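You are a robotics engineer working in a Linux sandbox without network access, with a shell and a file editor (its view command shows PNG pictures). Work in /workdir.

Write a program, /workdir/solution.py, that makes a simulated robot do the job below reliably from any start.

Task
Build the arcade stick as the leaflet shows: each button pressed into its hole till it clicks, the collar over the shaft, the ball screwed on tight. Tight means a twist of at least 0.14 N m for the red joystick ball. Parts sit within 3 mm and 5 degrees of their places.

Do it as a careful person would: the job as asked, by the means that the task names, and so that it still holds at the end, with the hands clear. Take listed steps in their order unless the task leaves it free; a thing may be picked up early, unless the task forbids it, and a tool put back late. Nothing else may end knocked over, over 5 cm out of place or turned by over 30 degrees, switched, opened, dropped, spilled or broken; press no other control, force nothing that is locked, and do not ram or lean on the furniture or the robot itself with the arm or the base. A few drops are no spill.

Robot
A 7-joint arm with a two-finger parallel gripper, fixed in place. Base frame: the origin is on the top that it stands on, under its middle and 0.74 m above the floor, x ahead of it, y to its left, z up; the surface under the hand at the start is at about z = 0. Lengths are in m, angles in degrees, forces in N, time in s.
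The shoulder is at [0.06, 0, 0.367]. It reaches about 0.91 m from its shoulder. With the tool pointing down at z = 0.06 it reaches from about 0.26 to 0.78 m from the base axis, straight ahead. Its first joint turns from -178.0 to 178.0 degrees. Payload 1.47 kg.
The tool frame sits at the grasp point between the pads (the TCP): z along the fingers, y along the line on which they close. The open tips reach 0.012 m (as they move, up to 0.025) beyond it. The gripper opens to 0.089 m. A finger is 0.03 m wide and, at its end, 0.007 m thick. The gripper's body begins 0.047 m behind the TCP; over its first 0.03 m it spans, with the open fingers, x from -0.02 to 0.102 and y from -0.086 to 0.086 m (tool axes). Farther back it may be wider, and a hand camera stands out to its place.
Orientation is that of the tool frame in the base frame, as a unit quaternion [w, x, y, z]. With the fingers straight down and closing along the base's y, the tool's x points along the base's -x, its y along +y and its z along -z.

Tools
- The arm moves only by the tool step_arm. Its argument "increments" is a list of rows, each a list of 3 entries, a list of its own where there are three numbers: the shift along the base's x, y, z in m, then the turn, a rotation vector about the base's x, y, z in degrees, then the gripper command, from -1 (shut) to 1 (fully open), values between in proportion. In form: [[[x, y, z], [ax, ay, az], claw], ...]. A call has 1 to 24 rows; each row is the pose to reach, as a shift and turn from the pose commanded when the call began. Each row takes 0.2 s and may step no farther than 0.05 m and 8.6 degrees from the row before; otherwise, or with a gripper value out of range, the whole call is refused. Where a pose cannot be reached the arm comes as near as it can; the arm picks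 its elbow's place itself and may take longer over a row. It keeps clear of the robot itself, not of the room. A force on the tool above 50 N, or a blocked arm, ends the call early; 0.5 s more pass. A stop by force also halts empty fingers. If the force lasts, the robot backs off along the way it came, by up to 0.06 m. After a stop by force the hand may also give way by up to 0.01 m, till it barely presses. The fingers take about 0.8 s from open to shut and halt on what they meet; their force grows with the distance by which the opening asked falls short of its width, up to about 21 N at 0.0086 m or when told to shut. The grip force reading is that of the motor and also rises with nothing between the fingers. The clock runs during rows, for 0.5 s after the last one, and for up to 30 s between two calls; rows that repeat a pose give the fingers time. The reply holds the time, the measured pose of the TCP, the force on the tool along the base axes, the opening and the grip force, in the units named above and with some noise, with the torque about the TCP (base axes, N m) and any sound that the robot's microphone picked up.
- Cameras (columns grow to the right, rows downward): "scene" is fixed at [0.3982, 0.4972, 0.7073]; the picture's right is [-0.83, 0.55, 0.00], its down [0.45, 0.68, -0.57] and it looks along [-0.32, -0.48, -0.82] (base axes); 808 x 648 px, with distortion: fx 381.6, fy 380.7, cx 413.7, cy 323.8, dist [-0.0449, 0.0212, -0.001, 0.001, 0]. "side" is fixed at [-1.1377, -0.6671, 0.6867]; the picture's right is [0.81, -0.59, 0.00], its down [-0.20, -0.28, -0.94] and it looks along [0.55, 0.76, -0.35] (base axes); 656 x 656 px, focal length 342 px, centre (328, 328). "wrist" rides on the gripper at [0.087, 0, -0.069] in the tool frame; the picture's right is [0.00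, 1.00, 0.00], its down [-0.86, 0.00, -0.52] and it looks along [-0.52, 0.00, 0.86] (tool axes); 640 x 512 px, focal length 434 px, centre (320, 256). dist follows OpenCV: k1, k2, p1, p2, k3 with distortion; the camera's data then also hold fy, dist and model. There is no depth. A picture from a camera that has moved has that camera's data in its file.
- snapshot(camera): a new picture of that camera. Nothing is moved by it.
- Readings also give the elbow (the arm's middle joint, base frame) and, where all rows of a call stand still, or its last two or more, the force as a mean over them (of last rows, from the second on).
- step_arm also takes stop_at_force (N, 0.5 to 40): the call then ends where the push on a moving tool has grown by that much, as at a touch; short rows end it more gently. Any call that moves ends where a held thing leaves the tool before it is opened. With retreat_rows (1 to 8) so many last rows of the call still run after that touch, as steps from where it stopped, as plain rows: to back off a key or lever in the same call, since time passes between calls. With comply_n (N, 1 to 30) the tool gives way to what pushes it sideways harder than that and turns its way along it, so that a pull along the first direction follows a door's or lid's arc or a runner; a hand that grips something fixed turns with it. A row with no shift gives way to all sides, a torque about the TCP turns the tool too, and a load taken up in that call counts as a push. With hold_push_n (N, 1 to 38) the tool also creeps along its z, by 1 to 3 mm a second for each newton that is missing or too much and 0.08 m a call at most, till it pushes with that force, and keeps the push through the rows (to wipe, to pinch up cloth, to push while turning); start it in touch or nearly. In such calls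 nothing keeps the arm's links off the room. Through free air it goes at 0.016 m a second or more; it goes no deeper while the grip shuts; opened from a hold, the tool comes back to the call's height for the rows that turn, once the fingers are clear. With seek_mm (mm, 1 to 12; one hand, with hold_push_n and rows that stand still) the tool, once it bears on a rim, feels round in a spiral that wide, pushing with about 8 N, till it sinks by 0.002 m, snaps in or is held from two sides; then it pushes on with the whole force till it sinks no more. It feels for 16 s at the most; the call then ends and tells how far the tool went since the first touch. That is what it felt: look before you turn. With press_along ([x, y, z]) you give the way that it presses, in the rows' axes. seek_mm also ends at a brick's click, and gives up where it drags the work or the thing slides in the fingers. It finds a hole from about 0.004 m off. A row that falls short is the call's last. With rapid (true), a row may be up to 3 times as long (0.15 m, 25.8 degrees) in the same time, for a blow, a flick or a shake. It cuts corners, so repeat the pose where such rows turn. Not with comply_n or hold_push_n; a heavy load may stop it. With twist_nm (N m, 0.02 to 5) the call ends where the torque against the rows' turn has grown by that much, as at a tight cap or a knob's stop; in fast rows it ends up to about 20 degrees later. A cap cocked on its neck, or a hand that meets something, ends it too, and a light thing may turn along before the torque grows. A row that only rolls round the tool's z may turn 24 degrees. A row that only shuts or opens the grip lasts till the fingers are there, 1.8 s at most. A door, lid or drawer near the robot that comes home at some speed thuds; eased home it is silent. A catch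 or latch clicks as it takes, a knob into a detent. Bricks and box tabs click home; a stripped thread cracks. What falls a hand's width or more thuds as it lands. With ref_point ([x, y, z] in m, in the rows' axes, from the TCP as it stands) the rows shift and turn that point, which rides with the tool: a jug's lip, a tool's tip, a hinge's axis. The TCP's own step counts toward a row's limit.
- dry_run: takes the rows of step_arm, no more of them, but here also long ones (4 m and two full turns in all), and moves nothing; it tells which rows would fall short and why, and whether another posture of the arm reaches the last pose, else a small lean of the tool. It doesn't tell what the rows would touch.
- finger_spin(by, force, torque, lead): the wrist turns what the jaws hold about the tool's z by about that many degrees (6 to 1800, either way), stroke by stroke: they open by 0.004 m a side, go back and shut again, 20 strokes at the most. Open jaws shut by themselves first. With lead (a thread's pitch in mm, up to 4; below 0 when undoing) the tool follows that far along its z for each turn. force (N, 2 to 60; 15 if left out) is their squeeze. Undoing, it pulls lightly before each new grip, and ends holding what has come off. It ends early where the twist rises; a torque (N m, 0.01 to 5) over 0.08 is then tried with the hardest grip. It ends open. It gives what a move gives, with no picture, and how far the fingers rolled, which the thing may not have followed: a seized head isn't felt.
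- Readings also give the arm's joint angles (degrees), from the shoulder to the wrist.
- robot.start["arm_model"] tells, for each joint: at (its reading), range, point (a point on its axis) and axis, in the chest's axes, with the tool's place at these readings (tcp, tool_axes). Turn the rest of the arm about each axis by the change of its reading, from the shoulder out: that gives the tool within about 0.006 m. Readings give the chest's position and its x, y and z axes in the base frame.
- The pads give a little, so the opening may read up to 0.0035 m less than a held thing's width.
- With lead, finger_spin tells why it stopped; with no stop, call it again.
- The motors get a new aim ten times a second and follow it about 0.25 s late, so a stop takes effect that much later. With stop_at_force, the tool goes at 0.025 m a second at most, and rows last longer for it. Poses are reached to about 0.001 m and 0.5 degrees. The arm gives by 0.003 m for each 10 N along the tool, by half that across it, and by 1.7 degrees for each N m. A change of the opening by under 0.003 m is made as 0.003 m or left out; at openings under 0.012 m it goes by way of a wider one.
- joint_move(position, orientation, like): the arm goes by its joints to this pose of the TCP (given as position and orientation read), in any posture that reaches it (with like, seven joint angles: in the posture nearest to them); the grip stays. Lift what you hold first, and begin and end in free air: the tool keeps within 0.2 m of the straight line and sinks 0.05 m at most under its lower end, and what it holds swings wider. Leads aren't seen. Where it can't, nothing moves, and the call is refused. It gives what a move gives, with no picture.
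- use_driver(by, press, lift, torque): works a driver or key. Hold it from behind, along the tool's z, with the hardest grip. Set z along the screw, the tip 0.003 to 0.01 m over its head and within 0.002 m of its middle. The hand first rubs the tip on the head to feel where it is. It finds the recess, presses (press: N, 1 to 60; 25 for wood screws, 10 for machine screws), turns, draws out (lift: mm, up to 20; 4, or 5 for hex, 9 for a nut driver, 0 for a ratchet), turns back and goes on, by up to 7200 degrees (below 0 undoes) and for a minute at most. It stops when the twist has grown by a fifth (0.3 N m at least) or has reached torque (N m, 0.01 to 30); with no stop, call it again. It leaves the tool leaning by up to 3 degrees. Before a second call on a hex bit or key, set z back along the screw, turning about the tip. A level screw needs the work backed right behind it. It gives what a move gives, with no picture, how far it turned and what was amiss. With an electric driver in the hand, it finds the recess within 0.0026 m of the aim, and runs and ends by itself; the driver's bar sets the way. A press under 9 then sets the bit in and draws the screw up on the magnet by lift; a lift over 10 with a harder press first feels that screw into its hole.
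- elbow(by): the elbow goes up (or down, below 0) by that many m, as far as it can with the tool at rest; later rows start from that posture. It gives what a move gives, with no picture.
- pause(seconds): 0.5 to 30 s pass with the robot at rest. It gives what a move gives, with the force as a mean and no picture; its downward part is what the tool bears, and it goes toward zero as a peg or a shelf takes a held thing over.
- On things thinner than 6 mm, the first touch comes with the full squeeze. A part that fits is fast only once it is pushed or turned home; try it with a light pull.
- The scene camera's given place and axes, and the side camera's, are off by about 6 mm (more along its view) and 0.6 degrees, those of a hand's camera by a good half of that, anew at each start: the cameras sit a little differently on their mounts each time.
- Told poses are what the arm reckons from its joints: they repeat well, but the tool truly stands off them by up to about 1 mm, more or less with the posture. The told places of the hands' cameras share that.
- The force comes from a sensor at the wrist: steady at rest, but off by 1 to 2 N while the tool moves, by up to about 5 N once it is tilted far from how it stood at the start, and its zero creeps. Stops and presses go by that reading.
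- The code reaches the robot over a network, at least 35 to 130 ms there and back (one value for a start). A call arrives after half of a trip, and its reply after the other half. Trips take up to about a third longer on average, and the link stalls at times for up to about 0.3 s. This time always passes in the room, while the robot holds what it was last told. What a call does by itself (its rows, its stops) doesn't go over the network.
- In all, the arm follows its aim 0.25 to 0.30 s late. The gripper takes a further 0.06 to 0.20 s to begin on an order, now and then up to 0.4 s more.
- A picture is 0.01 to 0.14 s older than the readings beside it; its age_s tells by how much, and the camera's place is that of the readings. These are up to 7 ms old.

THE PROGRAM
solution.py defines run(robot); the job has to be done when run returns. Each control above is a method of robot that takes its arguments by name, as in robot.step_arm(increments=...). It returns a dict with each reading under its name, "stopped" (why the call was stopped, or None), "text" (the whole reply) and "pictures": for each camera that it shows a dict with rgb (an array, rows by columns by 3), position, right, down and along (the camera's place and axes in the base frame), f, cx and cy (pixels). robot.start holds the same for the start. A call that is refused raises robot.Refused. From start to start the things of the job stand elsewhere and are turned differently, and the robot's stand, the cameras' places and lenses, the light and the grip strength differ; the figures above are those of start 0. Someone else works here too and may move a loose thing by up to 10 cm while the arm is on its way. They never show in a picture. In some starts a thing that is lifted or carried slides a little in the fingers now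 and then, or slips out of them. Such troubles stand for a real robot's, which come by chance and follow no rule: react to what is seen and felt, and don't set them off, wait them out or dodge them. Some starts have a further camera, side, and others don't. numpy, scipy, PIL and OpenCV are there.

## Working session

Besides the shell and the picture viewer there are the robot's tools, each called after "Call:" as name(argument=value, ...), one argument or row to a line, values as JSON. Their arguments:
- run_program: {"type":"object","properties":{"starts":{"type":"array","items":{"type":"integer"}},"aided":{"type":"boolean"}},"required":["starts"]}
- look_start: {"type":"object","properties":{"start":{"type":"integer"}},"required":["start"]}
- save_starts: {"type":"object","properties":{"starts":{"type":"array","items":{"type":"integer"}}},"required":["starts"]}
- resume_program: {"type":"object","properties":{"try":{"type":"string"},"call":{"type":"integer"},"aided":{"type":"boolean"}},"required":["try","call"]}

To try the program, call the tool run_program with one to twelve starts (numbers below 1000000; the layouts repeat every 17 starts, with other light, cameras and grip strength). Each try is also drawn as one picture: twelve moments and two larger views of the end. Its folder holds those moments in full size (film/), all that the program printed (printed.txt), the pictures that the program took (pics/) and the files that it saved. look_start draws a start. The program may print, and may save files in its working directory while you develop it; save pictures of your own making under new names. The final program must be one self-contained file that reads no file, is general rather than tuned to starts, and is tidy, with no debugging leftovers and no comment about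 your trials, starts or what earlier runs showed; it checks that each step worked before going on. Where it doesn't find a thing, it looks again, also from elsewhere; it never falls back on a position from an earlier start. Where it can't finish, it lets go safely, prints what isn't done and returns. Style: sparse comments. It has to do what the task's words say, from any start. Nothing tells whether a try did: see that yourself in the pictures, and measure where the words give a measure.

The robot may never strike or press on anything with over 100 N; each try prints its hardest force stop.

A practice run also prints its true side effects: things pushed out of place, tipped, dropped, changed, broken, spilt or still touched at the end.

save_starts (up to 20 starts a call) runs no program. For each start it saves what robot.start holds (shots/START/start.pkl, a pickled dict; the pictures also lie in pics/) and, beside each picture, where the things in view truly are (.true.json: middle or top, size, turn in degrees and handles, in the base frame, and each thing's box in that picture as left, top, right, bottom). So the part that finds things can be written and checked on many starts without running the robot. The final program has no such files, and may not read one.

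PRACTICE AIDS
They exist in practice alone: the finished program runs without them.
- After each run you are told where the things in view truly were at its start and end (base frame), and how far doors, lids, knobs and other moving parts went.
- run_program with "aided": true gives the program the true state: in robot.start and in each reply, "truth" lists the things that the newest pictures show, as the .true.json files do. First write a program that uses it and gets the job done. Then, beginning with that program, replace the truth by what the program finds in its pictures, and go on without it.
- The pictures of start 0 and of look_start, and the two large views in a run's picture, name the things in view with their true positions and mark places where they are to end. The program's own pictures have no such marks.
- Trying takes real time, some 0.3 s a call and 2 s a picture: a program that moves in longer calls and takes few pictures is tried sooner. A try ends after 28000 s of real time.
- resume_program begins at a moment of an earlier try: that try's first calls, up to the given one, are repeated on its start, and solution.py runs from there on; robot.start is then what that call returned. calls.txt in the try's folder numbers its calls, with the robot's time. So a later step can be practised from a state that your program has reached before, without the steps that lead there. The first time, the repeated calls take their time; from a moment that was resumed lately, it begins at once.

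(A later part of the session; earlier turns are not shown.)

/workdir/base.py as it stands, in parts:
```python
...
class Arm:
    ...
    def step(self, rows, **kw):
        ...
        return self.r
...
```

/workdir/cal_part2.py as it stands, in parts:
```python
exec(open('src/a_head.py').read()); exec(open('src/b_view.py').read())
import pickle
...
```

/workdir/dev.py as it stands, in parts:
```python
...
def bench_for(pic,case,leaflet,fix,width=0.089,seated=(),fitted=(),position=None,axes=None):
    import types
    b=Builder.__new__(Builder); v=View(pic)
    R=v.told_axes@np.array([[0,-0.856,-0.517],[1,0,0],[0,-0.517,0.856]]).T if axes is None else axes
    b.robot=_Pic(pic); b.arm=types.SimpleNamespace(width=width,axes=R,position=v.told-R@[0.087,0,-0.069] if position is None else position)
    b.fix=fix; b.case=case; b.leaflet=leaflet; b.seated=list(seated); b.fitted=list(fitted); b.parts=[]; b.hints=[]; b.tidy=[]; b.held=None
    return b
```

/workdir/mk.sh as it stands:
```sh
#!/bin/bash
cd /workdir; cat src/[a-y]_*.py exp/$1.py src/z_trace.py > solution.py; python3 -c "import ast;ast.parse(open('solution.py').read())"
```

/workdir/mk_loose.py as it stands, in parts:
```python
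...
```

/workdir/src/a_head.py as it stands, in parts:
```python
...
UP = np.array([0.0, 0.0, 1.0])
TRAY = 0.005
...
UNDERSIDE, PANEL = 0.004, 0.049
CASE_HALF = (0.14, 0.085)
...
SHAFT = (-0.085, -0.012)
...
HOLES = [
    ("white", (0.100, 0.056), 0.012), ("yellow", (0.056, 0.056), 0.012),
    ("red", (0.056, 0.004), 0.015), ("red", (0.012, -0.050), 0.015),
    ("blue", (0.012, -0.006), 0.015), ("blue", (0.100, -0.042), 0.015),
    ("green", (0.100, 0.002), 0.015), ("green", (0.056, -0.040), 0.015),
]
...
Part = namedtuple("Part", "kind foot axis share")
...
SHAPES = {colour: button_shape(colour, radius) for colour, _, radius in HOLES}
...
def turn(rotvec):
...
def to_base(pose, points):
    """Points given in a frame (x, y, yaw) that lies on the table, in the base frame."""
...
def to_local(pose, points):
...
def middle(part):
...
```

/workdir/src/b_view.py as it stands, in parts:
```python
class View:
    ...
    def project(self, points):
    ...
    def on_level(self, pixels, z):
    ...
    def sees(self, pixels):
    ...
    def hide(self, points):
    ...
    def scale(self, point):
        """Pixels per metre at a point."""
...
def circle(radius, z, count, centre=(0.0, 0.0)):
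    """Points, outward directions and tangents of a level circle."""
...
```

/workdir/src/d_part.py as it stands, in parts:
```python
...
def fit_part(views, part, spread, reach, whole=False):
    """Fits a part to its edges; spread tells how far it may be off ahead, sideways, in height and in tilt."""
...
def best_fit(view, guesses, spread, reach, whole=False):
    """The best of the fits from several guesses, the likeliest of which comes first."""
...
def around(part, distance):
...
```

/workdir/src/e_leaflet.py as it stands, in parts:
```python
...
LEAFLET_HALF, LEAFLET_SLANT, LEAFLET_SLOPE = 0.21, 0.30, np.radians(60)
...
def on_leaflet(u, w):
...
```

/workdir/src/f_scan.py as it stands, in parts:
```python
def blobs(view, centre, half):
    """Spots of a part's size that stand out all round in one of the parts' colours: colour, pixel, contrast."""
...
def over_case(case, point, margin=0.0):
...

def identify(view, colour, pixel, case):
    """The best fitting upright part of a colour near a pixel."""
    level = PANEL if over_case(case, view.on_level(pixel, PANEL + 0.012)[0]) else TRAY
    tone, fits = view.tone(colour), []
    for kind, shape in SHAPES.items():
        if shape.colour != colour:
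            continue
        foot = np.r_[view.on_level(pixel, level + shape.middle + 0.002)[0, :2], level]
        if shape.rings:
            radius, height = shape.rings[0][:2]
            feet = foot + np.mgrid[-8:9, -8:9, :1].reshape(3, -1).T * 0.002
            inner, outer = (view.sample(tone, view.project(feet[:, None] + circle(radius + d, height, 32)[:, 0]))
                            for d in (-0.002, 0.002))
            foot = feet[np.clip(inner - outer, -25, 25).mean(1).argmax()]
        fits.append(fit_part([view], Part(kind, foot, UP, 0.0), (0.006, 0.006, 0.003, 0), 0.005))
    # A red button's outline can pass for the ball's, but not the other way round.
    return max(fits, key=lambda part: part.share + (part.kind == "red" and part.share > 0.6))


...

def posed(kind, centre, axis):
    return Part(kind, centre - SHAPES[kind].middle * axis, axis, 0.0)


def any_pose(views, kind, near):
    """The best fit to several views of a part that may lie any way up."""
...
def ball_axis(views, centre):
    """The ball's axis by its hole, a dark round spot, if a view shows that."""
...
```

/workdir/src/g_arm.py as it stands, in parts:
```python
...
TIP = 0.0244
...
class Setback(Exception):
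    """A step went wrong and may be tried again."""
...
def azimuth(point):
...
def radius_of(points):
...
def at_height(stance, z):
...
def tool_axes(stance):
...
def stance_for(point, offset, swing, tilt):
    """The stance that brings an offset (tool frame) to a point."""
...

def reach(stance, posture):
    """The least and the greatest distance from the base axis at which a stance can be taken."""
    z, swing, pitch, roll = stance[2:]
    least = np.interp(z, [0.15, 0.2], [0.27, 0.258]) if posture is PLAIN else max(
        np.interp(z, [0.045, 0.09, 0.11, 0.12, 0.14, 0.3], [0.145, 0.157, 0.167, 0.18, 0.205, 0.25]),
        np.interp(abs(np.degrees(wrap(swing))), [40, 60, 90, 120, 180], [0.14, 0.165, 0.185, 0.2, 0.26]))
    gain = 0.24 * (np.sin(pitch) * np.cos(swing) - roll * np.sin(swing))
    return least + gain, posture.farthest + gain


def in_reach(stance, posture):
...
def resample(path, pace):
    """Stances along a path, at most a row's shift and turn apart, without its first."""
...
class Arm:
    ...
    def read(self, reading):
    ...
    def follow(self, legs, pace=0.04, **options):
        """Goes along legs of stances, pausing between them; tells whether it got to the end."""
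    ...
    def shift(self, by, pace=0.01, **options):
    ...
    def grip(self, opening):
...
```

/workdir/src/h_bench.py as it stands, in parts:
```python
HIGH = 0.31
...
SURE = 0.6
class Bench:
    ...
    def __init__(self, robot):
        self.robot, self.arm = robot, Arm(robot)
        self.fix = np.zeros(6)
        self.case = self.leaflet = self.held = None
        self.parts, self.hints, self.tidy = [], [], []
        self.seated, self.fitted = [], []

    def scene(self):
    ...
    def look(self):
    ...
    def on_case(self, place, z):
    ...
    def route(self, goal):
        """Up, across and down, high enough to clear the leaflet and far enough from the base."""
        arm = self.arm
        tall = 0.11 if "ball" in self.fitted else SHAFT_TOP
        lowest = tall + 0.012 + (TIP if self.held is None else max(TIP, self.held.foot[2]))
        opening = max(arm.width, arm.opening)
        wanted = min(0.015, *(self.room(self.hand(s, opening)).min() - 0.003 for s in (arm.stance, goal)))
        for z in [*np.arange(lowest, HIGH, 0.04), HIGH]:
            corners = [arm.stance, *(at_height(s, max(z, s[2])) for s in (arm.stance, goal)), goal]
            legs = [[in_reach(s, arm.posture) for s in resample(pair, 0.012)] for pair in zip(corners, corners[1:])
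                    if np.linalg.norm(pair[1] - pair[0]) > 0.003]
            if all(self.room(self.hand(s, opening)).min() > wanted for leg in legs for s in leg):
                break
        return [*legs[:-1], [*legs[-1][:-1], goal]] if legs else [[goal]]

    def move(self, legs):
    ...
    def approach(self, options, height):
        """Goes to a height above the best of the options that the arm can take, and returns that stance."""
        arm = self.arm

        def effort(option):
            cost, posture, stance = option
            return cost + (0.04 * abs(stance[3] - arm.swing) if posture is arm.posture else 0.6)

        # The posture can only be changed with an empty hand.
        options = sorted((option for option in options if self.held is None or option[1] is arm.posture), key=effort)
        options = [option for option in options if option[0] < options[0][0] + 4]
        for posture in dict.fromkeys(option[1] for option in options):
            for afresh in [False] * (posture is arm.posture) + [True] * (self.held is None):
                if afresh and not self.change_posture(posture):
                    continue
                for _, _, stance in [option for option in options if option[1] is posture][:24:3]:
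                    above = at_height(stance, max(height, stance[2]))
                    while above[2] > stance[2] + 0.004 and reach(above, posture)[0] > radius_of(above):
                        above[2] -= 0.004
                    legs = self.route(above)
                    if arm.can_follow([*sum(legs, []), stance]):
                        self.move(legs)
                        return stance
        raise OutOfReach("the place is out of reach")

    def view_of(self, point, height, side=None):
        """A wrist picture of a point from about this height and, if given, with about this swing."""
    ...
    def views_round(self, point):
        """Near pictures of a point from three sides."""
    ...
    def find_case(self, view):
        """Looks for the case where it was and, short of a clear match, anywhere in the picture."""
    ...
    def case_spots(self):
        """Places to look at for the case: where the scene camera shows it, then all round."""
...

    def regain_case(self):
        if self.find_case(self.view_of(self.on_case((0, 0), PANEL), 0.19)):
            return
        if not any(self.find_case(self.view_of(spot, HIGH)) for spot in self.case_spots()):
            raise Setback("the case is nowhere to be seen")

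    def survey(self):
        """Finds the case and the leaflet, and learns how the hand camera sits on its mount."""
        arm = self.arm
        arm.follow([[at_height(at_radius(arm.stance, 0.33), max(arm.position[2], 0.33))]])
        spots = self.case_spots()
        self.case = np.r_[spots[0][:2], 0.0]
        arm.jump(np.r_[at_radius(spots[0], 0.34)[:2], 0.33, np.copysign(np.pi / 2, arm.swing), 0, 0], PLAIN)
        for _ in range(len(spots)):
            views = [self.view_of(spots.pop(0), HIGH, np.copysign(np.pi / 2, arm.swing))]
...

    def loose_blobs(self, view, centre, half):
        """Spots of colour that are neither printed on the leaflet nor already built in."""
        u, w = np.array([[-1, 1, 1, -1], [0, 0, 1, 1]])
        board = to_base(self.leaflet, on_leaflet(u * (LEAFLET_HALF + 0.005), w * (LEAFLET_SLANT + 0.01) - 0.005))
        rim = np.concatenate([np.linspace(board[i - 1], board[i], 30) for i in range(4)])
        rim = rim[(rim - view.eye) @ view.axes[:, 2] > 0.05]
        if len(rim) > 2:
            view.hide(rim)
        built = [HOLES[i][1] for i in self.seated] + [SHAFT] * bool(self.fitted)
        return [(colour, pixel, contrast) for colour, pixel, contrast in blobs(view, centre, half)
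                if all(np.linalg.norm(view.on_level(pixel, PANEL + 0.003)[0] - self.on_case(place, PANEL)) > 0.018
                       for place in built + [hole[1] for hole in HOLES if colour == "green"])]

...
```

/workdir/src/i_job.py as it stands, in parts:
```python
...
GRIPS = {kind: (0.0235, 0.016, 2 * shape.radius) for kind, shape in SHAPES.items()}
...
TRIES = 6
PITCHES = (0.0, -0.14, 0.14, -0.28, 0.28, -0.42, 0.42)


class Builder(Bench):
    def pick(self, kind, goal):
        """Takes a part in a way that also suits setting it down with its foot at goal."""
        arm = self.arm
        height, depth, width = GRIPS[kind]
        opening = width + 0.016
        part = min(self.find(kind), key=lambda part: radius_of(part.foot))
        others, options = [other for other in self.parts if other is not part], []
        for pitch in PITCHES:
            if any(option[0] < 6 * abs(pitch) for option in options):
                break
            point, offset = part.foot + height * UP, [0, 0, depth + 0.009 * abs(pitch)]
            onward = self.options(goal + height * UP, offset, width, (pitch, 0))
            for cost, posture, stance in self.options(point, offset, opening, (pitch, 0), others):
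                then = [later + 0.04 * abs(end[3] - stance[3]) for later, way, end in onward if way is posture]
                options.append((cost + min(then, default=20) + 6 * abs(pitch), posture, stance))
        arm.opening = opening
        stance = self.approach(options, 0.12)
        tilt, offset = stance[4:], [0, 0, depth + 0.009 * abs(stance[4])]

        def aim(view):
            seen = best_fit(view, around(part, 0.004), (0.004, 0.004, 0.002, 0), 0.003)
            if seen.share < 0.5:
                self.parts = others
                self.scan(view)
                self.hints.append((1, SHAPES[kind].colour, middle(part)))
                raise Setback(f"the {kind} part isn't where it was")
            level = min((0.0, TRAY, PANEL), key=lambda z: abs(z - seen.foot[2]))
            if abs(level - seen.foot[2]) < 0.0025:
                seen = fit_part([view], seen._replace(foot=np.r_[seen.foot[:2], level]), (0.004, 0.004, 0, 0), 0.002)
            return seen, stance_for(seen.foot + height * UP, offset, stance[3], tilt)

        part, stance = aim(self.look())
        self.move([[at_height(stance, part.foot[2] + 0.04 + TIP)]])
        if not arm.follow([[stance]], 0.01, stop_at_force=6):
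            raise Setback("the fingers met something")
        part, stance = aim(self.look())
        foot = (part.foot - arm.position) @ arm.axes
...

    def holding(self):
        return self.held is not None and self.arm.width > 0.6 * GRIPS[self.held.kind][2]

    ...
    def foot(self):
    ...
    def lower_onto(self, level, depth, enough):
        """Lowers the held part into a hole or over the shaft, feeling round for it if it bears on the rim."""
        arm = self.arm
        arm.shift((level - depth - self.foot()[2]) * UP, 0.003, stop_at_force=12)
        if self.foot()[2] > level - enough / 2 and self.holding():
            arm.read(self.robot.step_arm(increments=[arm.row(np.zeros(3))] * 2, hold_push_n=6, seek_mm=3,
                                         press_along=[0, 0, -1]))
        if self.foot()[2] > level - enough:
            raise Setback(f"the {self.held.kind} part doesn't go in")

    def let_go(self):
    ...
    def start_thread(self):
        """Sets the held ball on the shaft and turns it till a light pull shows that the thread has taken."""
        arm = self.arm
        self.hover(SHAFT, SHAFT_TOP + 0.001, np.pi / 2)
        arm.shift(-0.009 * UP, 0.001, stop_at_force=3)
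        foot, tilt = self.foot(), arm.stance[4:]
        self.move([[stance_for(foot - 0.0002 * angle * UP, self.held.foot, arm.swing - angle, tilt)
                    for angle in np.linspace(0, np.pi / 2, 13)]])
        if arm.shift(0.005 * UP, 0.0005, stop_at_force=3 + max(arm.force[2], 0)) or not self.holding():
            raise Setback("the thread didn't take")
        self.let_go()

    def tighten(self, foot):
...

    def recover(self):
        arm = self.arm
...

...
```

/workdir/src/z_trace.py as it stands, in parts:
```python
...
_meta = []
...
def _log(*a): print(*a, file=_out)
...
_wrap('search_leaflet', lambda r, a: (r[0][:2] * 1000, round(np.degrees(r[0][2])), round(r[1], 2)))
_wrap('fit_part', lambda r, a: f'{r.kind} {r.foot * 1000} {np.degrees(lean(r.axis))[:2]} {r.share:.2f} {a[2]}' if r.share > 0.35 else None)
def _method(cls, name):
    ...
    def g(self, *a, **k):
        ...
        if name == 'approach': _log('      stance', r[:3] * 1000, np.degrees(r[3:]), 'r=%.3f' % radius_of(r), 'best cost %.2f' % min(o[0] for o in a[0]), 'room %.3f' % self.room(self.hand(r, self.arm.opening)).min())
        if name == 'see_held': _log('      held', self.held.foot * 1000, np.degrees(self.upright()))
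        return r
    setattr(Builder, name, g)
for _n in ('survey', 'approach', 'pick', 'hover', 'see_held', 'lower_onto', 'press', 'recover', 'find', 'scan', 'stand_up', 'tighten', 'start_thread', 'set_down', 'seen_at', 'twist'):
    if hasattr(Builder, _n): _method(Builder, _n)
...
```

```bash
cd /workdir && cp -r src src_bak_012 && python3 - <<'EOF'
p='src/h_bench.py'; s=open(p).read()
def rep(a,b):
    global s
    assert s.count(a)==1,(s.count(a),a)
    s=s.replace(a,b)
rep("""        self.parts, self.hints, self.tidy = [], [], []
        self.seated, self.fitted = [], []
""","""        self.parts, self.odd, self.hints, self.tidy = [], [], [], []
        self.seated, self.fitted, self.fallen = [], [], set()
""")
rep("max(TIP, self.held.foot[2]))","max(0.037, self.held.foot[2]))")
rep("""                for _, _, stance in [option for option in options if option[1] is posture][:24:3]:
                    above = at_height(stance, max(height, stance[2]))
""","""                stances = [stance for _, way, stance in options if way is posture]
                for rank in np.unique(np.geomspace(1, len(stances), 12).astype(int)):
                    stance = stances[rank - 1]
                    above = at_height(stance, max(height, stance[2]))
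""")
rep("""        if self.find_case(self.view_of(self.on_case((0, 0), PANEL), 0.19)):
            return
        if not any(self.find_case(self.view_of(spot, HIGH)) for spot in self.case_spots()):
            raise Setback("the case is nowhere to be seen")
""","""        \"\"\"Finds the case afresh and returns the view that shows it.\"\"\"
        view = self.view_of(self.on_case((0, 0), PANEL), 0.19)
        for spot in [] if self.find_case(view) else [*self.case_spots(), None]:
            if spot is None:
                raise Setback("the case is nowhere to be seen")
            view = self.view_of(spot, HIGH)
            if self.find_case(view):
                break
        return view
""")
i=s.index("    def regain_case"); j=s.index("    def survey")
s=s[:i]+'''    def regain_case(self):
        if self.find_case(self.view_of(self.on_case((0, 0), PANEL), 0.19)):
            return
        if not any(self.find_case(self.view_of(spot, HIGH)) for spot in self.case_spots()):
            raise Setback("the case is nowhere to be seen")

'''+s[j:]
i=s.index("    def loose_blobs")
s=s[:i]+'''    def built_in(self, point):
        places = [HOLES[i][1] for i in self.seated] + [SHAFT] * bool(self.fitted)
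        return any(np.linalg.norm(to_local(self.case, point)[:2] - place) < 0.018 for place in places)

    def loose_blobs(self, view, centre, half):
        """Spots of colour, as colour, pixel and contrast, that are neither on the leaflet nor part of the case."""
        u, w = np.array([[-1, 1, 1, -1], [0, 0, 1, 1]])
        board = to_base(self.leaflet, on_leaflet(u * (LEAFLET_HALF + 0.005), w * (LEAFLET_SLANT + 0.01) - 0.005))
        rim = np.concatenate([np.linspace(board[i - 1], board[i], 30) for i in range(4)])
        rim = rim[(rim - view.eye) @ view.axes[:, 2] > 0.05]
        if len(rim) > 2:
            view.hide(rim)
        found = []
        for colour, pixel, contrast in blobs(view, centre, half):
            spot = view.on_level(pixel, PANEL + 0.003)[0]
            # A green circuit board shows through the open holes.
            in_hole = any(np.linalg.norm(to_local(self.case, spot)[:2] - place) < 0.016 for _, place, _ in HOLES)
            if not self.built_in(spot) and not (colour == "green" and in_hole and contrast < 0.7):
                found.append((colour, pixel, contrast))
        return found

    def add_hints(self, view):
        for colour, pixel, contrast in self.loose_blobs(view, self.case, 0.6):
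            spot = view.on_level(pixel, 0.022)[0]
            odds = contrast - max(0, np.linalg.norm(spot[:2] - self.case[:2]) - 0.35)
            if 0.12 < radius_of(spot) < 0.85 and abs(azimuth(spot)) < 1.9 and odds > 0:
                self.hints.append((odds * (0.3 if over_case(self.case, spot, 0.02) else 1), colour, spot))

    def scan(self, view):
        """Renews from a near view the lists of upright parts and of spots that match none."""
        def shown(point):
            return view.sees(view.project(point + 0.02 * circle(1, 0, 6)[:, 0])).all() and view.scale(point) > 1100

        def gone(old):
            return shown(middle(old)) or any(np.linalg.norm(middle(old) - middle(new)) < 0.025 for new in parts + odd)

        parts, odd = [], []
        for colour, pixel, contrast in self.loose_blobs(view, self.arm.position, 0.3):
            level = PANEL if over_case(self.case, view.on_level(pixel, PANEL + 0.012)[0]) else TRAY
            spot = view.on_level(pixel, level + 0.014)[0]
            if view.scale(spot) > 1100:
                part = identify(view, colour, pixel, level)
                if part.share > SURE:
                    parts.append(part)
                elif shown(spot):
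                    odd.append(posed(colour, spot, UP)._replace(share=contrast))
        self.parts = parts + [old for old in self.parts if not gone(old)]
        self.odd = odd + [old for old in self.odd if not gone(old)]
        self.hints = [hint for hint in self.hints if not shown(hint[2])]
        self.tidy += [part.foot for part in parts if abs(part.foot[2] - TRAY) < 0.0025]

    def inspect(self, point):
        with suppress(OutOfReach):
            self.scan(self.view_of(point, 0.19))

    def examine(self, guess):
        """Tells from three sides which part, if any, lies about there, and which way up."""
        near, colour = middle(guess), SHAPES[guess.kind].colour
        views = self.views_round(near)
        for view in views:
            self.scan(view)
            if not over_case(self.case, near):
                view.hide([self.on_case(np.multiply(CASE_HALF, k), PANEL) for k in product((-1, 1), repeat=2)])
        fits = [any_pose(views, kind, near) for kind, shape in SHAPES.items() if views and shape.colour == colour]
        part = max(fits, key=lambda part: part.share, default=None)
        if part is None or part.share < SURE or self.built_in(middle(part)):
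            return None
        if part.kind == "ball":
            # With its hole out of sight, the ball is taken to be as it was put down, turned by the way it rolled.
            rolled = np.cross(UP, middle(part) - near) / SHAPES["ball"].radius * (guess.axis[2] < 0.999)
            axis = ball_axis(views, middle(part))
            part = posed("ball", middle(part), turn(rolled) @ guess.axis if axis is None else axis)
        self.forget(part)
        self.parts.append(part)
        return part

    def forget(self, part):
        self.parts, self.odd = ([other for other in known if np.linalg.norm(middle(other) - middle(part)) > 0.02]
                                for known in (self.parts, self.odd))

    def search(self, colour):
        """Looks for parts of a colour in ever more places, and yields before and after each look."""
        near = [(-0.26, 0), (0.26, 0), (0, 0)]
        wide = [(x, y) for y in (-0.17, 0.08) for x in (-0.2, 0.2, 0, -0.4, 0.4)]
        yield
        for places in ([], near, wide):
            if places:
                self.add_hints(self.scene())
            for place in [None, *places]:
                if place:
                    yield self.inspect(self.on_case(place, TRAY))
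                for hint in sorted((hint for hint in self.hints if hint[1] == colour), key=lambda hint: -hint[0])[:3]:
                    if any(other is hint for other in self.hints):
                        self.hints = [other for other in self.hints if other is not hint]
                        yield self.inspect(hint[2])

    def find(self, kind):
        """A loose part of a kind. Once one has fallen, each likely thing is examined, first those on the case."""
        colour, tried = SHAPES[kind].colour, []
        for _ in self.search(colour):
            parts = [part for part in self.parts if part.kind == kind and not self.built_in(part.foot)]
            if parts and kind not in self.fallen:
                return min(parts, key=lambda part: radius_of(part.foot))
            while kind in self.fallen and len(tried) < 8:
                guesses = [guess for guess in self.parts + self.odd if SHAPES[guess.kind].colour == colour
                           and not self.built_in(middle(guess))
                           and all(np.linalg.norm(middle(guess) - spot) > 0.015 for spot in tried)]
                if not guesses:
                    break
                guess = max(guesses, key=lambda guess: guess.share + over_case(self.case, guess.foot) + (guess.kind == kind))
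                tried.append(middle(guess))
                part = self.examine(guess)
                if part and part.kind == kind:
                    return part
        self.fallen.add(kind)
        raise Setback(f"the {kind} part is nowhere to be seen")
'''
open(p,'w').write(s)

p='src/f_scan.py'; s=open(p).read()
rep('''def identify(view, colour, pixel, case):
    """The best fitting upright part of a colour near a pixel."""
    level = PANEL if over_case(case, view.on_level(pixel, PANEL + 0.012)[0]) else TRAY
''','''def identify(view, colour, pixel, level):
    """The best fitting part of a colour near a pixel that stands upright at about this level."""
''')
open(p,'w').write(s)
EOF
sed -i 's/b.parts=\[\]; b.hints/b.parts=[]; b.odd=[]; b.fallen=set(); b.hints/' dev.py; cat t_scan2.py; grep -n "green" src_bak_012/h_bench.py
```

```text
exec(open('lib.py').read())
exec(open('mk_loose.py').read().split('S=[]')[0].split('\n',1)[1])
pos=[];neg=[];miss=[]
for n in sys.argv[1:]:
    R=Run(n)
    for i,m in enumerate(R.M):
        if m['cam']!='wrist' or not m['truth'] or m['state'] is None or not np.any(m['state']['fix']) or m['state']['held'] is not None or m['state']['position'][2]<0.11: continue
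        b=R.bench(i); v=b.look()
        T=[(kind_of(t['name']),np.array(t['centre']),t) for t in m['truth'] if kind_of(t['name'])]
        got=[]
        for colour,pixel,c in b.loose_blobs(v,b.arm.position,0.3):
            if v.scale(v.on_level(pixel,0.022)[0])<=1100: continue
            p=identify(v,colour,pixel,b.case)
            hit=[t for t in T if t[0]==p.kind and np.linalg.norm(t[1][:2]-p.foot[:2])<0.006]
            (pos if hit else neg).append((p.share,n,i,p,b,v)) if p.share>0.3 or hit else 0
            got+=[id(h[2]) for h in hit if p.share>0.6]
        for k,c,t in T:
            if id(t) not in got and t['foot_top_z'][0]<0.01 and v.scale(c)>1100 and v.sees(v.project(c+0.02*circle(1,0,6)[:,0])).all(): miss.append((n,i,k))
print(len(pos),np.percentile([p[0] for p in pos],[0,2,5,10,50])); print(len(neg),sorted([round(p[0],2) for p in neg])[::-1][:20]); print(miss)
neg.sort(key=lambda x:-x[0]); pos.sort(key=lambda x:x[0])
sheet([draw(x[5],x[3],text=f'{x[1][-2:]} {x[2]} {x[3].kind} {x[0]:.2f}') for x in neg[:8]+pos[:4]],4)
223:                       for place in built + [hole[1] for hole in HOLES if colour == "green"])]
```

```bash
cd /workdir && python3 - <<'EOF'
p='src/h_bench.py'; s=open(p).read()
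def rep(a,b):
    global s
    assert s.count(a)==1,(s.count(a),a)
    s=s.replace(a,b)
i=s.index("    def built_in"); j=s.index("    def add_hints")
s=s[:i]+'''    def built_in(self, point, holes=None):
        places = [HOLES[i][1] for i in holes or self.seated] + [SHAFT] * bool(self.fitted)
        return any(np.linalg.norm(to_local(self.case, point)[:2] - place) < 0.018 for place in places)

    def loose_blobs(self, view, centre, half):
        """Spots of colour that are neither printed on the leaflet nor already built in."""
        u, w = np.array([[-1, 1, 1, -1], [0, 0, 1, 1]])
        board = to_base(self.leaflet, on_leaflet(u * (LEAFLET_HALF + 0.005), w * (LEAFLET_SLANT + 0.01) - 0.005))
        rim = np.concatenate([np.linspace(board[i - 1], board[i], 30) for i in range(4)])
        rim = rim[(rim - view.eye) @ view.axes[:, 2] > 0.05]
        if len(rim) > 2:
            view.hide(rim)
        # A green circuit board shows through the open holes.
        holes = {} if "green" in self.fallen else {"green": range(len(HOLES))}
        return [(colour, pixel, contrast) for colour, pixel, contrast in blobs(view, centre, half)
                if not self.built_in(view.on_level(pixel, PANEL + 0.003)[0], holes.get(colour))]

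'''+s[j:]
open(p,'w').write(s)

p='src/i_job.py'; s=open(p).read()
i=s.index("PITCHES ="); j=s.index("    def holding")
s=s[:i]+'''PITCHES = (0.0, -0.14, 0.14, -0.28, 0.28, -0.42, 0.42)

# A fallen part is stood up on a free patch of the panel, by pitching the hand between taking and releasing it.
PATCH = (-0.005, 0.045)
SWEEP = np.linspace(-0.6, 1.05, 12)
DEEP = np.array([0.0, 0.0, 0.017])
TURNS = 6


class Builder(Bench):
    def neighbours(self, part):
        return [other for other in self.parts + self.odd * bool(self.fallen)
                if np.linalg.norm(middle(other) - middle(part)) > 0.02]

    def grasp(self, part, stance):
        """Shuts the fingers on a part, as seen from a stance, and lifts it."""
        arm = self.arm
        foot = (part.foot - stance[:3]) @ arm.axes
        arm.grip(0.0)
        self.forget(part)
        self.held = self.grasped = Part(part.kind, foot * [1, 0, 1], part.axis @ arm.axes, 1.0)
        self.begun = True

    def landings(self):
        """Stances that hold a part over the free patch, with room to take it again at any pitch."""
        point = self.on_case(PATCH, PANEL + 0.02)
        return [(cost + abs(np.cos(stance[3])), posture, stance) for pitch in SWEEP
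                for cost, posture, stance in self.options(point, DEEP, 0.045, (pitch, 0))]

    def take_fallen(self, part):
        """Takes a part that doesn't stand across its widest place, so that it can be turned furthest."""
        arm, shape = self.arm, SHAPES[part.kind]
        if part.kind == "collar":
            height = GRIPS["collar"][0] if part.axis[2] > 0.8 else 0.0012
        else:
            height = GRIPS[part.kind][0] if part.axis[2] > -0.35 or part.kind == "ball" else 0.009
        point, opening = part.foot + height * part.axis, 2 * shape.radius + 0.02
        floor = PANEL if over_case(self.case, point) else 0.0
        point[2] = max(point[2], floor + TIP - DEEP[2] + 0.002)
        landings, others, options = self.landings(), self.neighbours(part), []
        for pitch in SWEEP if floor else PITCHES:
            for cost, posture, stance in self.options(point, DEEP, opening, (pitch, 0), others):
                axis = part.axis @ tool_axes(stance)
                then = min((later + 3 * slant(axis, end[4]) for later, way, end in landings if way is posture), default=20)
                options.append((2 * cost + then + 6 * abs(pitch) * (not floor), posture, stance))
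        arm.opening = opening
        stance = self.approach(options, 0.14)
        self.move([[at_height(stance, stance[2] + 0.035)]])
        if not arm.follow([[stance]], 0.002, stop_at_force=4):
            arm.shift(0.001 * UP)
        self.grasp(part, arm.stance)
        if not self.holding() or not arm.shift(0.02 * UP, 0.005):
            raise Setback(f"the fallen {part.kind} part didn't come up")

    def set_down(self):
        """Puts the held part on the free patch, as near to upright as the wrist allows."""
        arm, held = self.arm, self.held
        stance = self.approach([(cost + 3 * slant(held.axis, stance[4]), posture, stance)
                                for cost, posture, stance in self.landings()], 0.14)
        if arm.follow([[at_height(stance, stance[2] + 0.008)]], 0.01, stop_at_force=5):
            arm.shift(-0.023 * UP, 0.001, stop_at_force=3)
        if not self.holding():
            raise Setback(f"the {held.kind} part has slipped out")
        self.parts.append(Part(held.kind, self.foot(), arm.axes @ held.axis, 1.0))
        self.fallen.add(held.kind)
        self.let_go()
        arm.shift(0.04 * UP)

    def standing(self, kind):
        """A loose part of a kind that stands upright, or has been stood up again."""
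        for _ in range(TURNS):
            part = self.find(kind)
            if part.axis[2] > np.cos(0.3 if kind == "ball" else 0.1):
                return posed(kind, middle(part), UP)
            self.take_fallen(part)
            self.set_down()
        raise Setback(f"the {kind} part won't stand")

    def pick(self, kind, goal):
        """Takes a part in a way that also suits setting it down with its foot at goal."""
        arm = self.arm
        height, depth, width = GRIPS[kind]
        opening = width + 0.016
        part = self.standing(kind)
        others, options = self.neighbours(part), []
        for pitch in PITCHES:
            if any(option[0] < 6 * abs(pitch) for option in options):
                break
            point, offset = part.foot + height * UP, [0, 0, depth + 0.009 * abs(pitch)]
            onward = self.options(goal + height * UP, offset, width, (pitch, 0))
            for cost, posture, stance in self.options(point, offset, opening, (pitch, 0), others):
                then = [later + 0.04 * abs(end[3] - stance[3]) for later, way, end in onward if way is posture]
                options.append((cost + min(then, default=20) + 6 * abs(pitch), posture, stance))
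        arm.opening = opening
        stance = self.approach(options, 0.12)
        tilt, offset = stance[4:], [0, 0, depth + 0.009 * abs(stance[4])]

        def aim(view):
            seen = best_fit(view, around(part, 0.004), (0.004, 0.004, 0.002, 0), 0.003)
            if seen.share < 0.5:
                self.forget(part)
                self.scan(view)
                self.hints.append((1, SHAPES[kind].colour, middle(part)))
                raise Setback(f"the {kind} part isn't where it was")
            level = min((0.0, TRAY, PANEL), key=lambda z: abs(z - seen.foot[2]))
            if abs(level - seen.foot[2]) < 0.0025:
                seen = fit_part([view], seen._replace(foot=np.r_[seen.foot[:2], level]), (0.004, 0.004, 0, 0), 0.002)
            return seen, stance_for(seen.foot + height * UP, offset, stance[3], tilt)

        part, stance = aim(self.look())
        self.move([[at_height(stance, part.foot[2] + 0.04 + TIP)]])
        if not arm.follow([[stance]], 0.01, stop_at_force=6):
            raise Setback("the fingers met something")
        part, stance = aim(self.look())
        if np.linalg.norm(stance[:3] - arm.position) > 0.001:
            self.move([[stance]])
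        else:
            stance = arm.stance
        self.grasp(part, stance)
        if abs(arm.width - width + 0.0005) > 0.003:
            self.let_go()
            raise Setback(f"the {kind} part isn't properly in the fingers")
        if not arm.shift(0.015 * UP, 0.005):
            raise Setback(f"the {kind} part didn't come up")

'''+s[j:]
rep('''        arm.shift((level - depth - self.foot()[2]) * UP, 0.003, stop_at_force=12)
''','''        for _ in range(2):
            if not arm.shift((level - depth - self.foot()[2]) * UP, 0.003, stop_at_force=12) or self.foot()[2] < level - enough:
                break
''')
rep('''        if arm.shift(0.005 * UP, 0.0005, stop_at_force=3 + max(arm.force[2], 0)) or not self.holding():
            raise Setback("the thread didn't take")
        self.let_go()
''','''        if not arm.shift(0.005 * UP, 0.0005, stop_at_force=3 + max(arm.force[2], 0)) and self.holding():
            return self.let_go()
        if self.holding() and "ball" in self.fallen:
            # Its hole must lie askew underneath: turning the ball over brings that into sight.
            self.held = self.held._replace(foot=2 * middle(self.held) - self.held.foot, axis=-self.held.axis)
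            self.set_down()
        self.fallen.add("ball")
        raise Setback("the thread didn't take")
''')
i=s.index("    def recover")
s=s[:i]+'''    def recover(self, kind):
        """Gets clear after a setback and looks afresh at the case, and around the hand for a part that it has lost."""
        arm = self.arm
        lost = self.held is not None and not self.holding()
        if lost or (self.begun and self.held is None):
            self.held = None
            self.fallen.add(kind)
        arm.shift(0.02 * UP)
        if lost:
            self.inspect(at_height(arm.position, 0.022))
        self.regain_case()
        if self.held is None and kind in self.fallen:
            self.scan(self.look())

    def steps(self):
        """The leaflet's steps: what each is called, its kind of part, and how it is done."""
        for colour in dict.fromkeys(hole[0] for hole in HOLES):
            holes = [i for i, hole in enumerate(HOLES) if hole[0] == colour]
            for i in sorted(holes, key=lambda i: radius_of(self.on_case(HOLES[i][1], 0))):
                yield f"{colour} button", colour, partial(self.fit_button, i)
        yield "collar", "collar", self.fit_collar
        yield "ball", "ball", self.fit_ball

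    def carry_out(self, name, kind, step):
        self.begun = False
        for attempt in range(TRIES):
            try:
                if attempt:
                    self.recover(kind)
                step(self.begun and self.held is None)
                return True
            except (Setback, self.robot.Refused) as setback:
                print(f"{name}: {setback}")
        return False

    def withdraw(self):
        """Puts down whatever is still held and lifts the hand clear."""
        arm = self.arm
        with suppress(Setback, self.robot.Refused):
            if self.holding():
                self.set_down()
        if self.holding():
            arm.follow([[at_height(arm.stance, 0.03)]], 0.005, stop_at_force=4)
            self.let_go()
        arm.follow([[in_reach(at_height(arm.stance, max(arm.position[2], 0.2)), arm.posture)]])


def run(robot):
    builder = Builder(robot)
    try:
        builder.survey()
    except (Setback, robot.Refused) as setback:
        print(f"not done: the whole job ({setback})")
        return
    steps = list(builder.steps())
    while steps and builder.carry_out(*steps[0]):
        steps.pop(0)
    builder.withdraw()
    print("not done: " + ", ".join(name for name, _, _ in steps) if steps else "done")
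'''
open(p,'w').write(s)

p='src/g_arm.py'; s=open(p).read()
rep('''def reach(stance, posture):''','''def slant(axis, pitch):
    """How far from upright an axis (tool frame) lies with the tool at this pitch."""
    return np.arccos(np.clip(axis[0] * np.sin(pitch) - axis[2] * np.cos(pitch), -1, 1))


def reach(stance, posture):''')
open(p,'w').write(s)
EOF
sed -i 's/p=identify(v,colour,pixel,b.case)/p=identify(v,colour,pixel,PANEL if over_case(b.case,v.on_level(pixel,PANEL+0.012)[0]) else TRAY)/' t_scan2.py
timeout 550 python3 t_scan2.py 012_start3 012_start4 012_start5 012_start8 012_start12 012_start13 012_start14 012_start15 012_start16 012_start0 012_start2
```

```text
470 [0.45 0.72 0.81 0.92 1.  ]
27 [1.0, 1.0, 0.59, 0.56, 0.52, 0.48, 0.45, 0.44, 0.43, 0.42, 0.42, 0.41, 0.41, 0.4, 0.4, 0.39, 0.38, 0.38, 0.38, 0.37]
[('012_start3', 53, 'ball'), ('012_start13', 5, 'blue'), ('012_start13', 5, 'red'), ('012_start14', 38, 'ball'), ('012_start14', 61, 'ball'), ('012_start15', 5, 'green'), ('012_start0', 5, 'green'), ('012_start0', 52, 'ball')]
```

View /workdir/v/m.jpg

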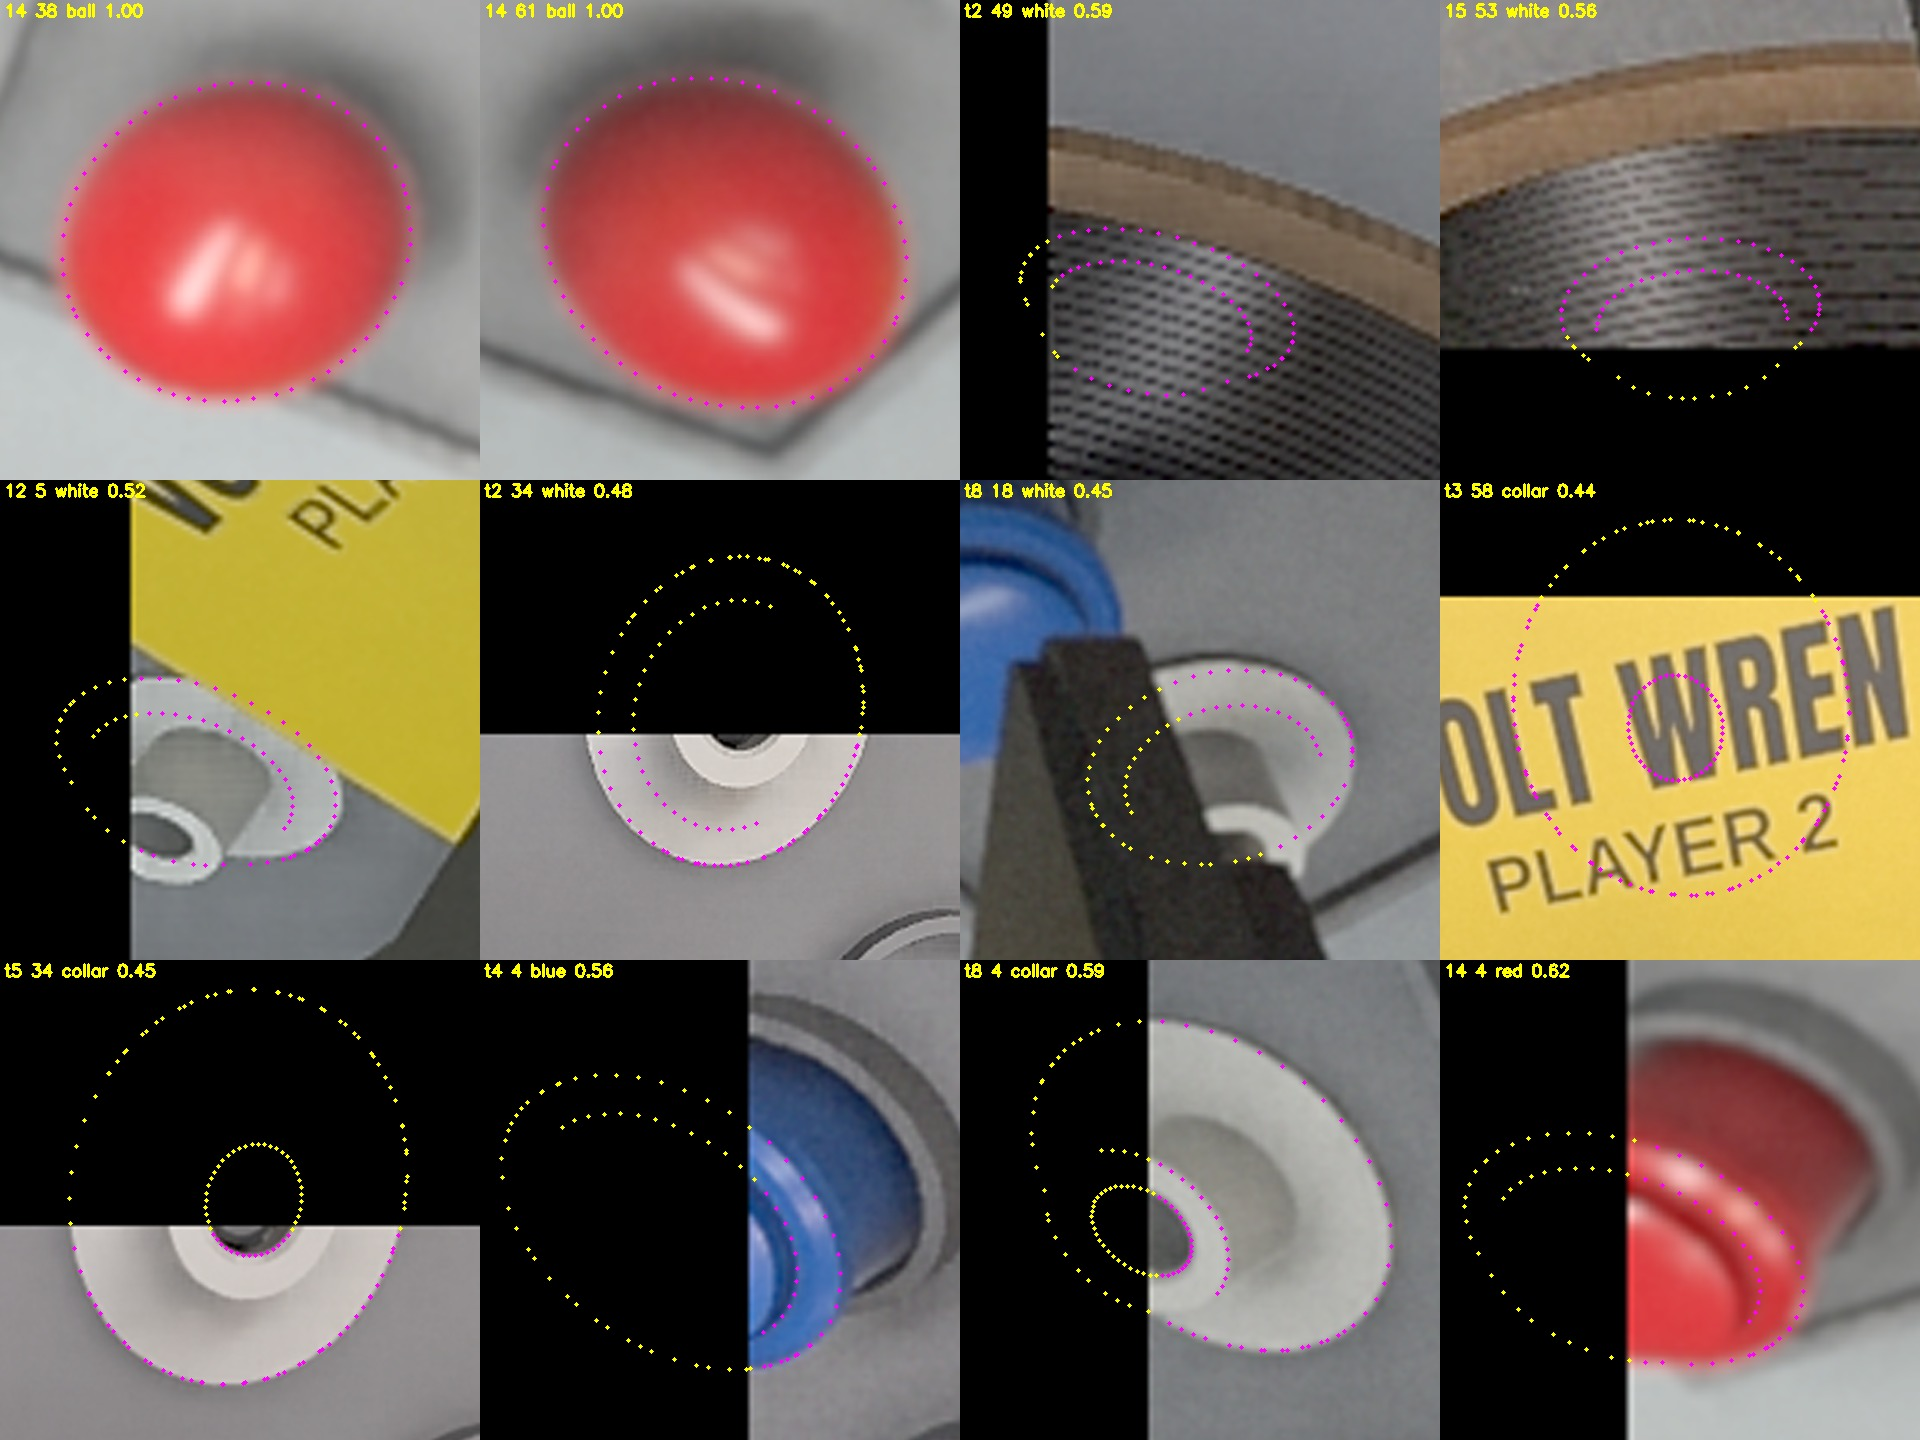

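```bash
cd /workdir && python3 - <<'EOF'
p='src/i_job.py'; s=open(p).read()
def rep(a,b):
    global s
    assert s.count(a)==1,(s.count(a),a)
    s=s.replace(a,b)
rep("                if attempt:\n","                if attempt and kind:\n")
rep('''    try:
        builder.survey()
    except (Setback, robot.Refused) as setback:
        print(f"not done: the whole job ({setback})")
        return
''','''    if not builder.carry_out("survey", None, lambda again: builder.survey()):
        print("not done: the whole job")
        return
''')
open(p,'w').write(s)
p='src/z_trace.py'; s=open(p).read()
rep("'seen_at', 'twist'):","'seen_at', 'take_fallen', 'examine', 'landings_', 'regain_case', 'inspect', 'withdraw'):")
rep("""        if name == 'see_held':""","""        if name == 'examine':
            T = [(t['name'][:12], t['centre'], t['tilt']) for m in _meta[-3:] for t in m['truth'] or [] if np.linalg.norm(np.array(t['centre'])[:2] - middle(a[0])[:2]) < 0.04 and t['size'][0] < 0.05]
            _log('      examined', a[0].kind, middle(a[0]) * 1000, 'guess tilt %.0f share %.2f' % (np.degrees(np.arccos(a[0].axis[2])), a[0].share), '->', None if r is None else (r.kind, middle(r) * 1000, 'tilt %.0f' % np.degrees(np.arccos(r.axis[2])), round(r.share, 2)), T[-2:])
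        if name == 'set_down': _log('      laid tilt %.0f' % np.degrees(np.arccos(self.parts[-1].axis[2])))
        if name == 'see_held':""")
rep("""if r.share > 0.35 else None)""","""if r.share > 0.35 and len(a[0]) == 1 else None)""")
open(p,'w').write(s)
p='src/h_bench.py'; s=open(p).read()
rep('''            part = posed("ball", middle(part), turn(rolled) @ guess.axis if axis is None else axis)''','''            part = posed("ball", middle(part), turn(rolled) @ guess.axis if axis is None else axis, part.share)''')
rep("posed(colour, spot, UP)._replace(share=contrast)","posed(colour, spot, UP, contrast)")
open(p,'w').write(s)
p='src/f_scan.py'; s=open(p).read()
rep('''def posed(kind, centre, axis):
    return Part(kind, centre - SHAPES[kind].middle * axis, axis, 0.0)


''','')
open(p,'w').write(s)
p='src/a_head.py'; s=open(p).read()
s=s.rstrip('\n')+'''


def posed(kind, centre, axis, share=0.0):
    return Part(kind, centre - SHAPES[kind].middle * axis, axis, share)
'''
open(p,'w').write(s)
EOF
cat > exp/drop3.py <<'EOF'


_hover = Builder.hover
_dropped = set()
def hover(self, place, level, spare=0.0):
    arm = self.arm
    rng = np.random.default_rng(int(abs(self.leaflet[0]) * 1e5) + int(abs(place[0] * 1e3 + place[1] * 1e4)) + len(self.fitted))
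    key = (place, self.held.kind)
    if key not in _dropped and (rng.random() < 0.4 or self.held.kind in ('ball', 'collar')):
        _dropped.add(key)
        goal = self.on_case(place, PANEL)
        end = in_reach(np.r_[goal[:2], 0.094 + self.held.foot[2], arm.stance[3:]], arm.posture)
        arm.follow([[in_reach(at_height(arm.stance, end[2]), arm.posture)]], 0.028)
        path = resample([arm.stance, end], 0.028)[:22]
        k = int(rng.integers(0, max(1, len(path) - 3)))
        rows = arm.rows(path[:k + 4], arm.position, arm.axes)
        for r in rows[k:]:
            r[2] = 0.2
        arm.read(self.robot.step_arm(increments=rows))
        arm.grip(0.0)
        raise Setback('PRACTICE DROP')
    _dropped.add(key)
    return _hover(self, place, level, spare)
Builder.hover = hover
EOF
./mk.sh drop3
```

```text
(no output)
```

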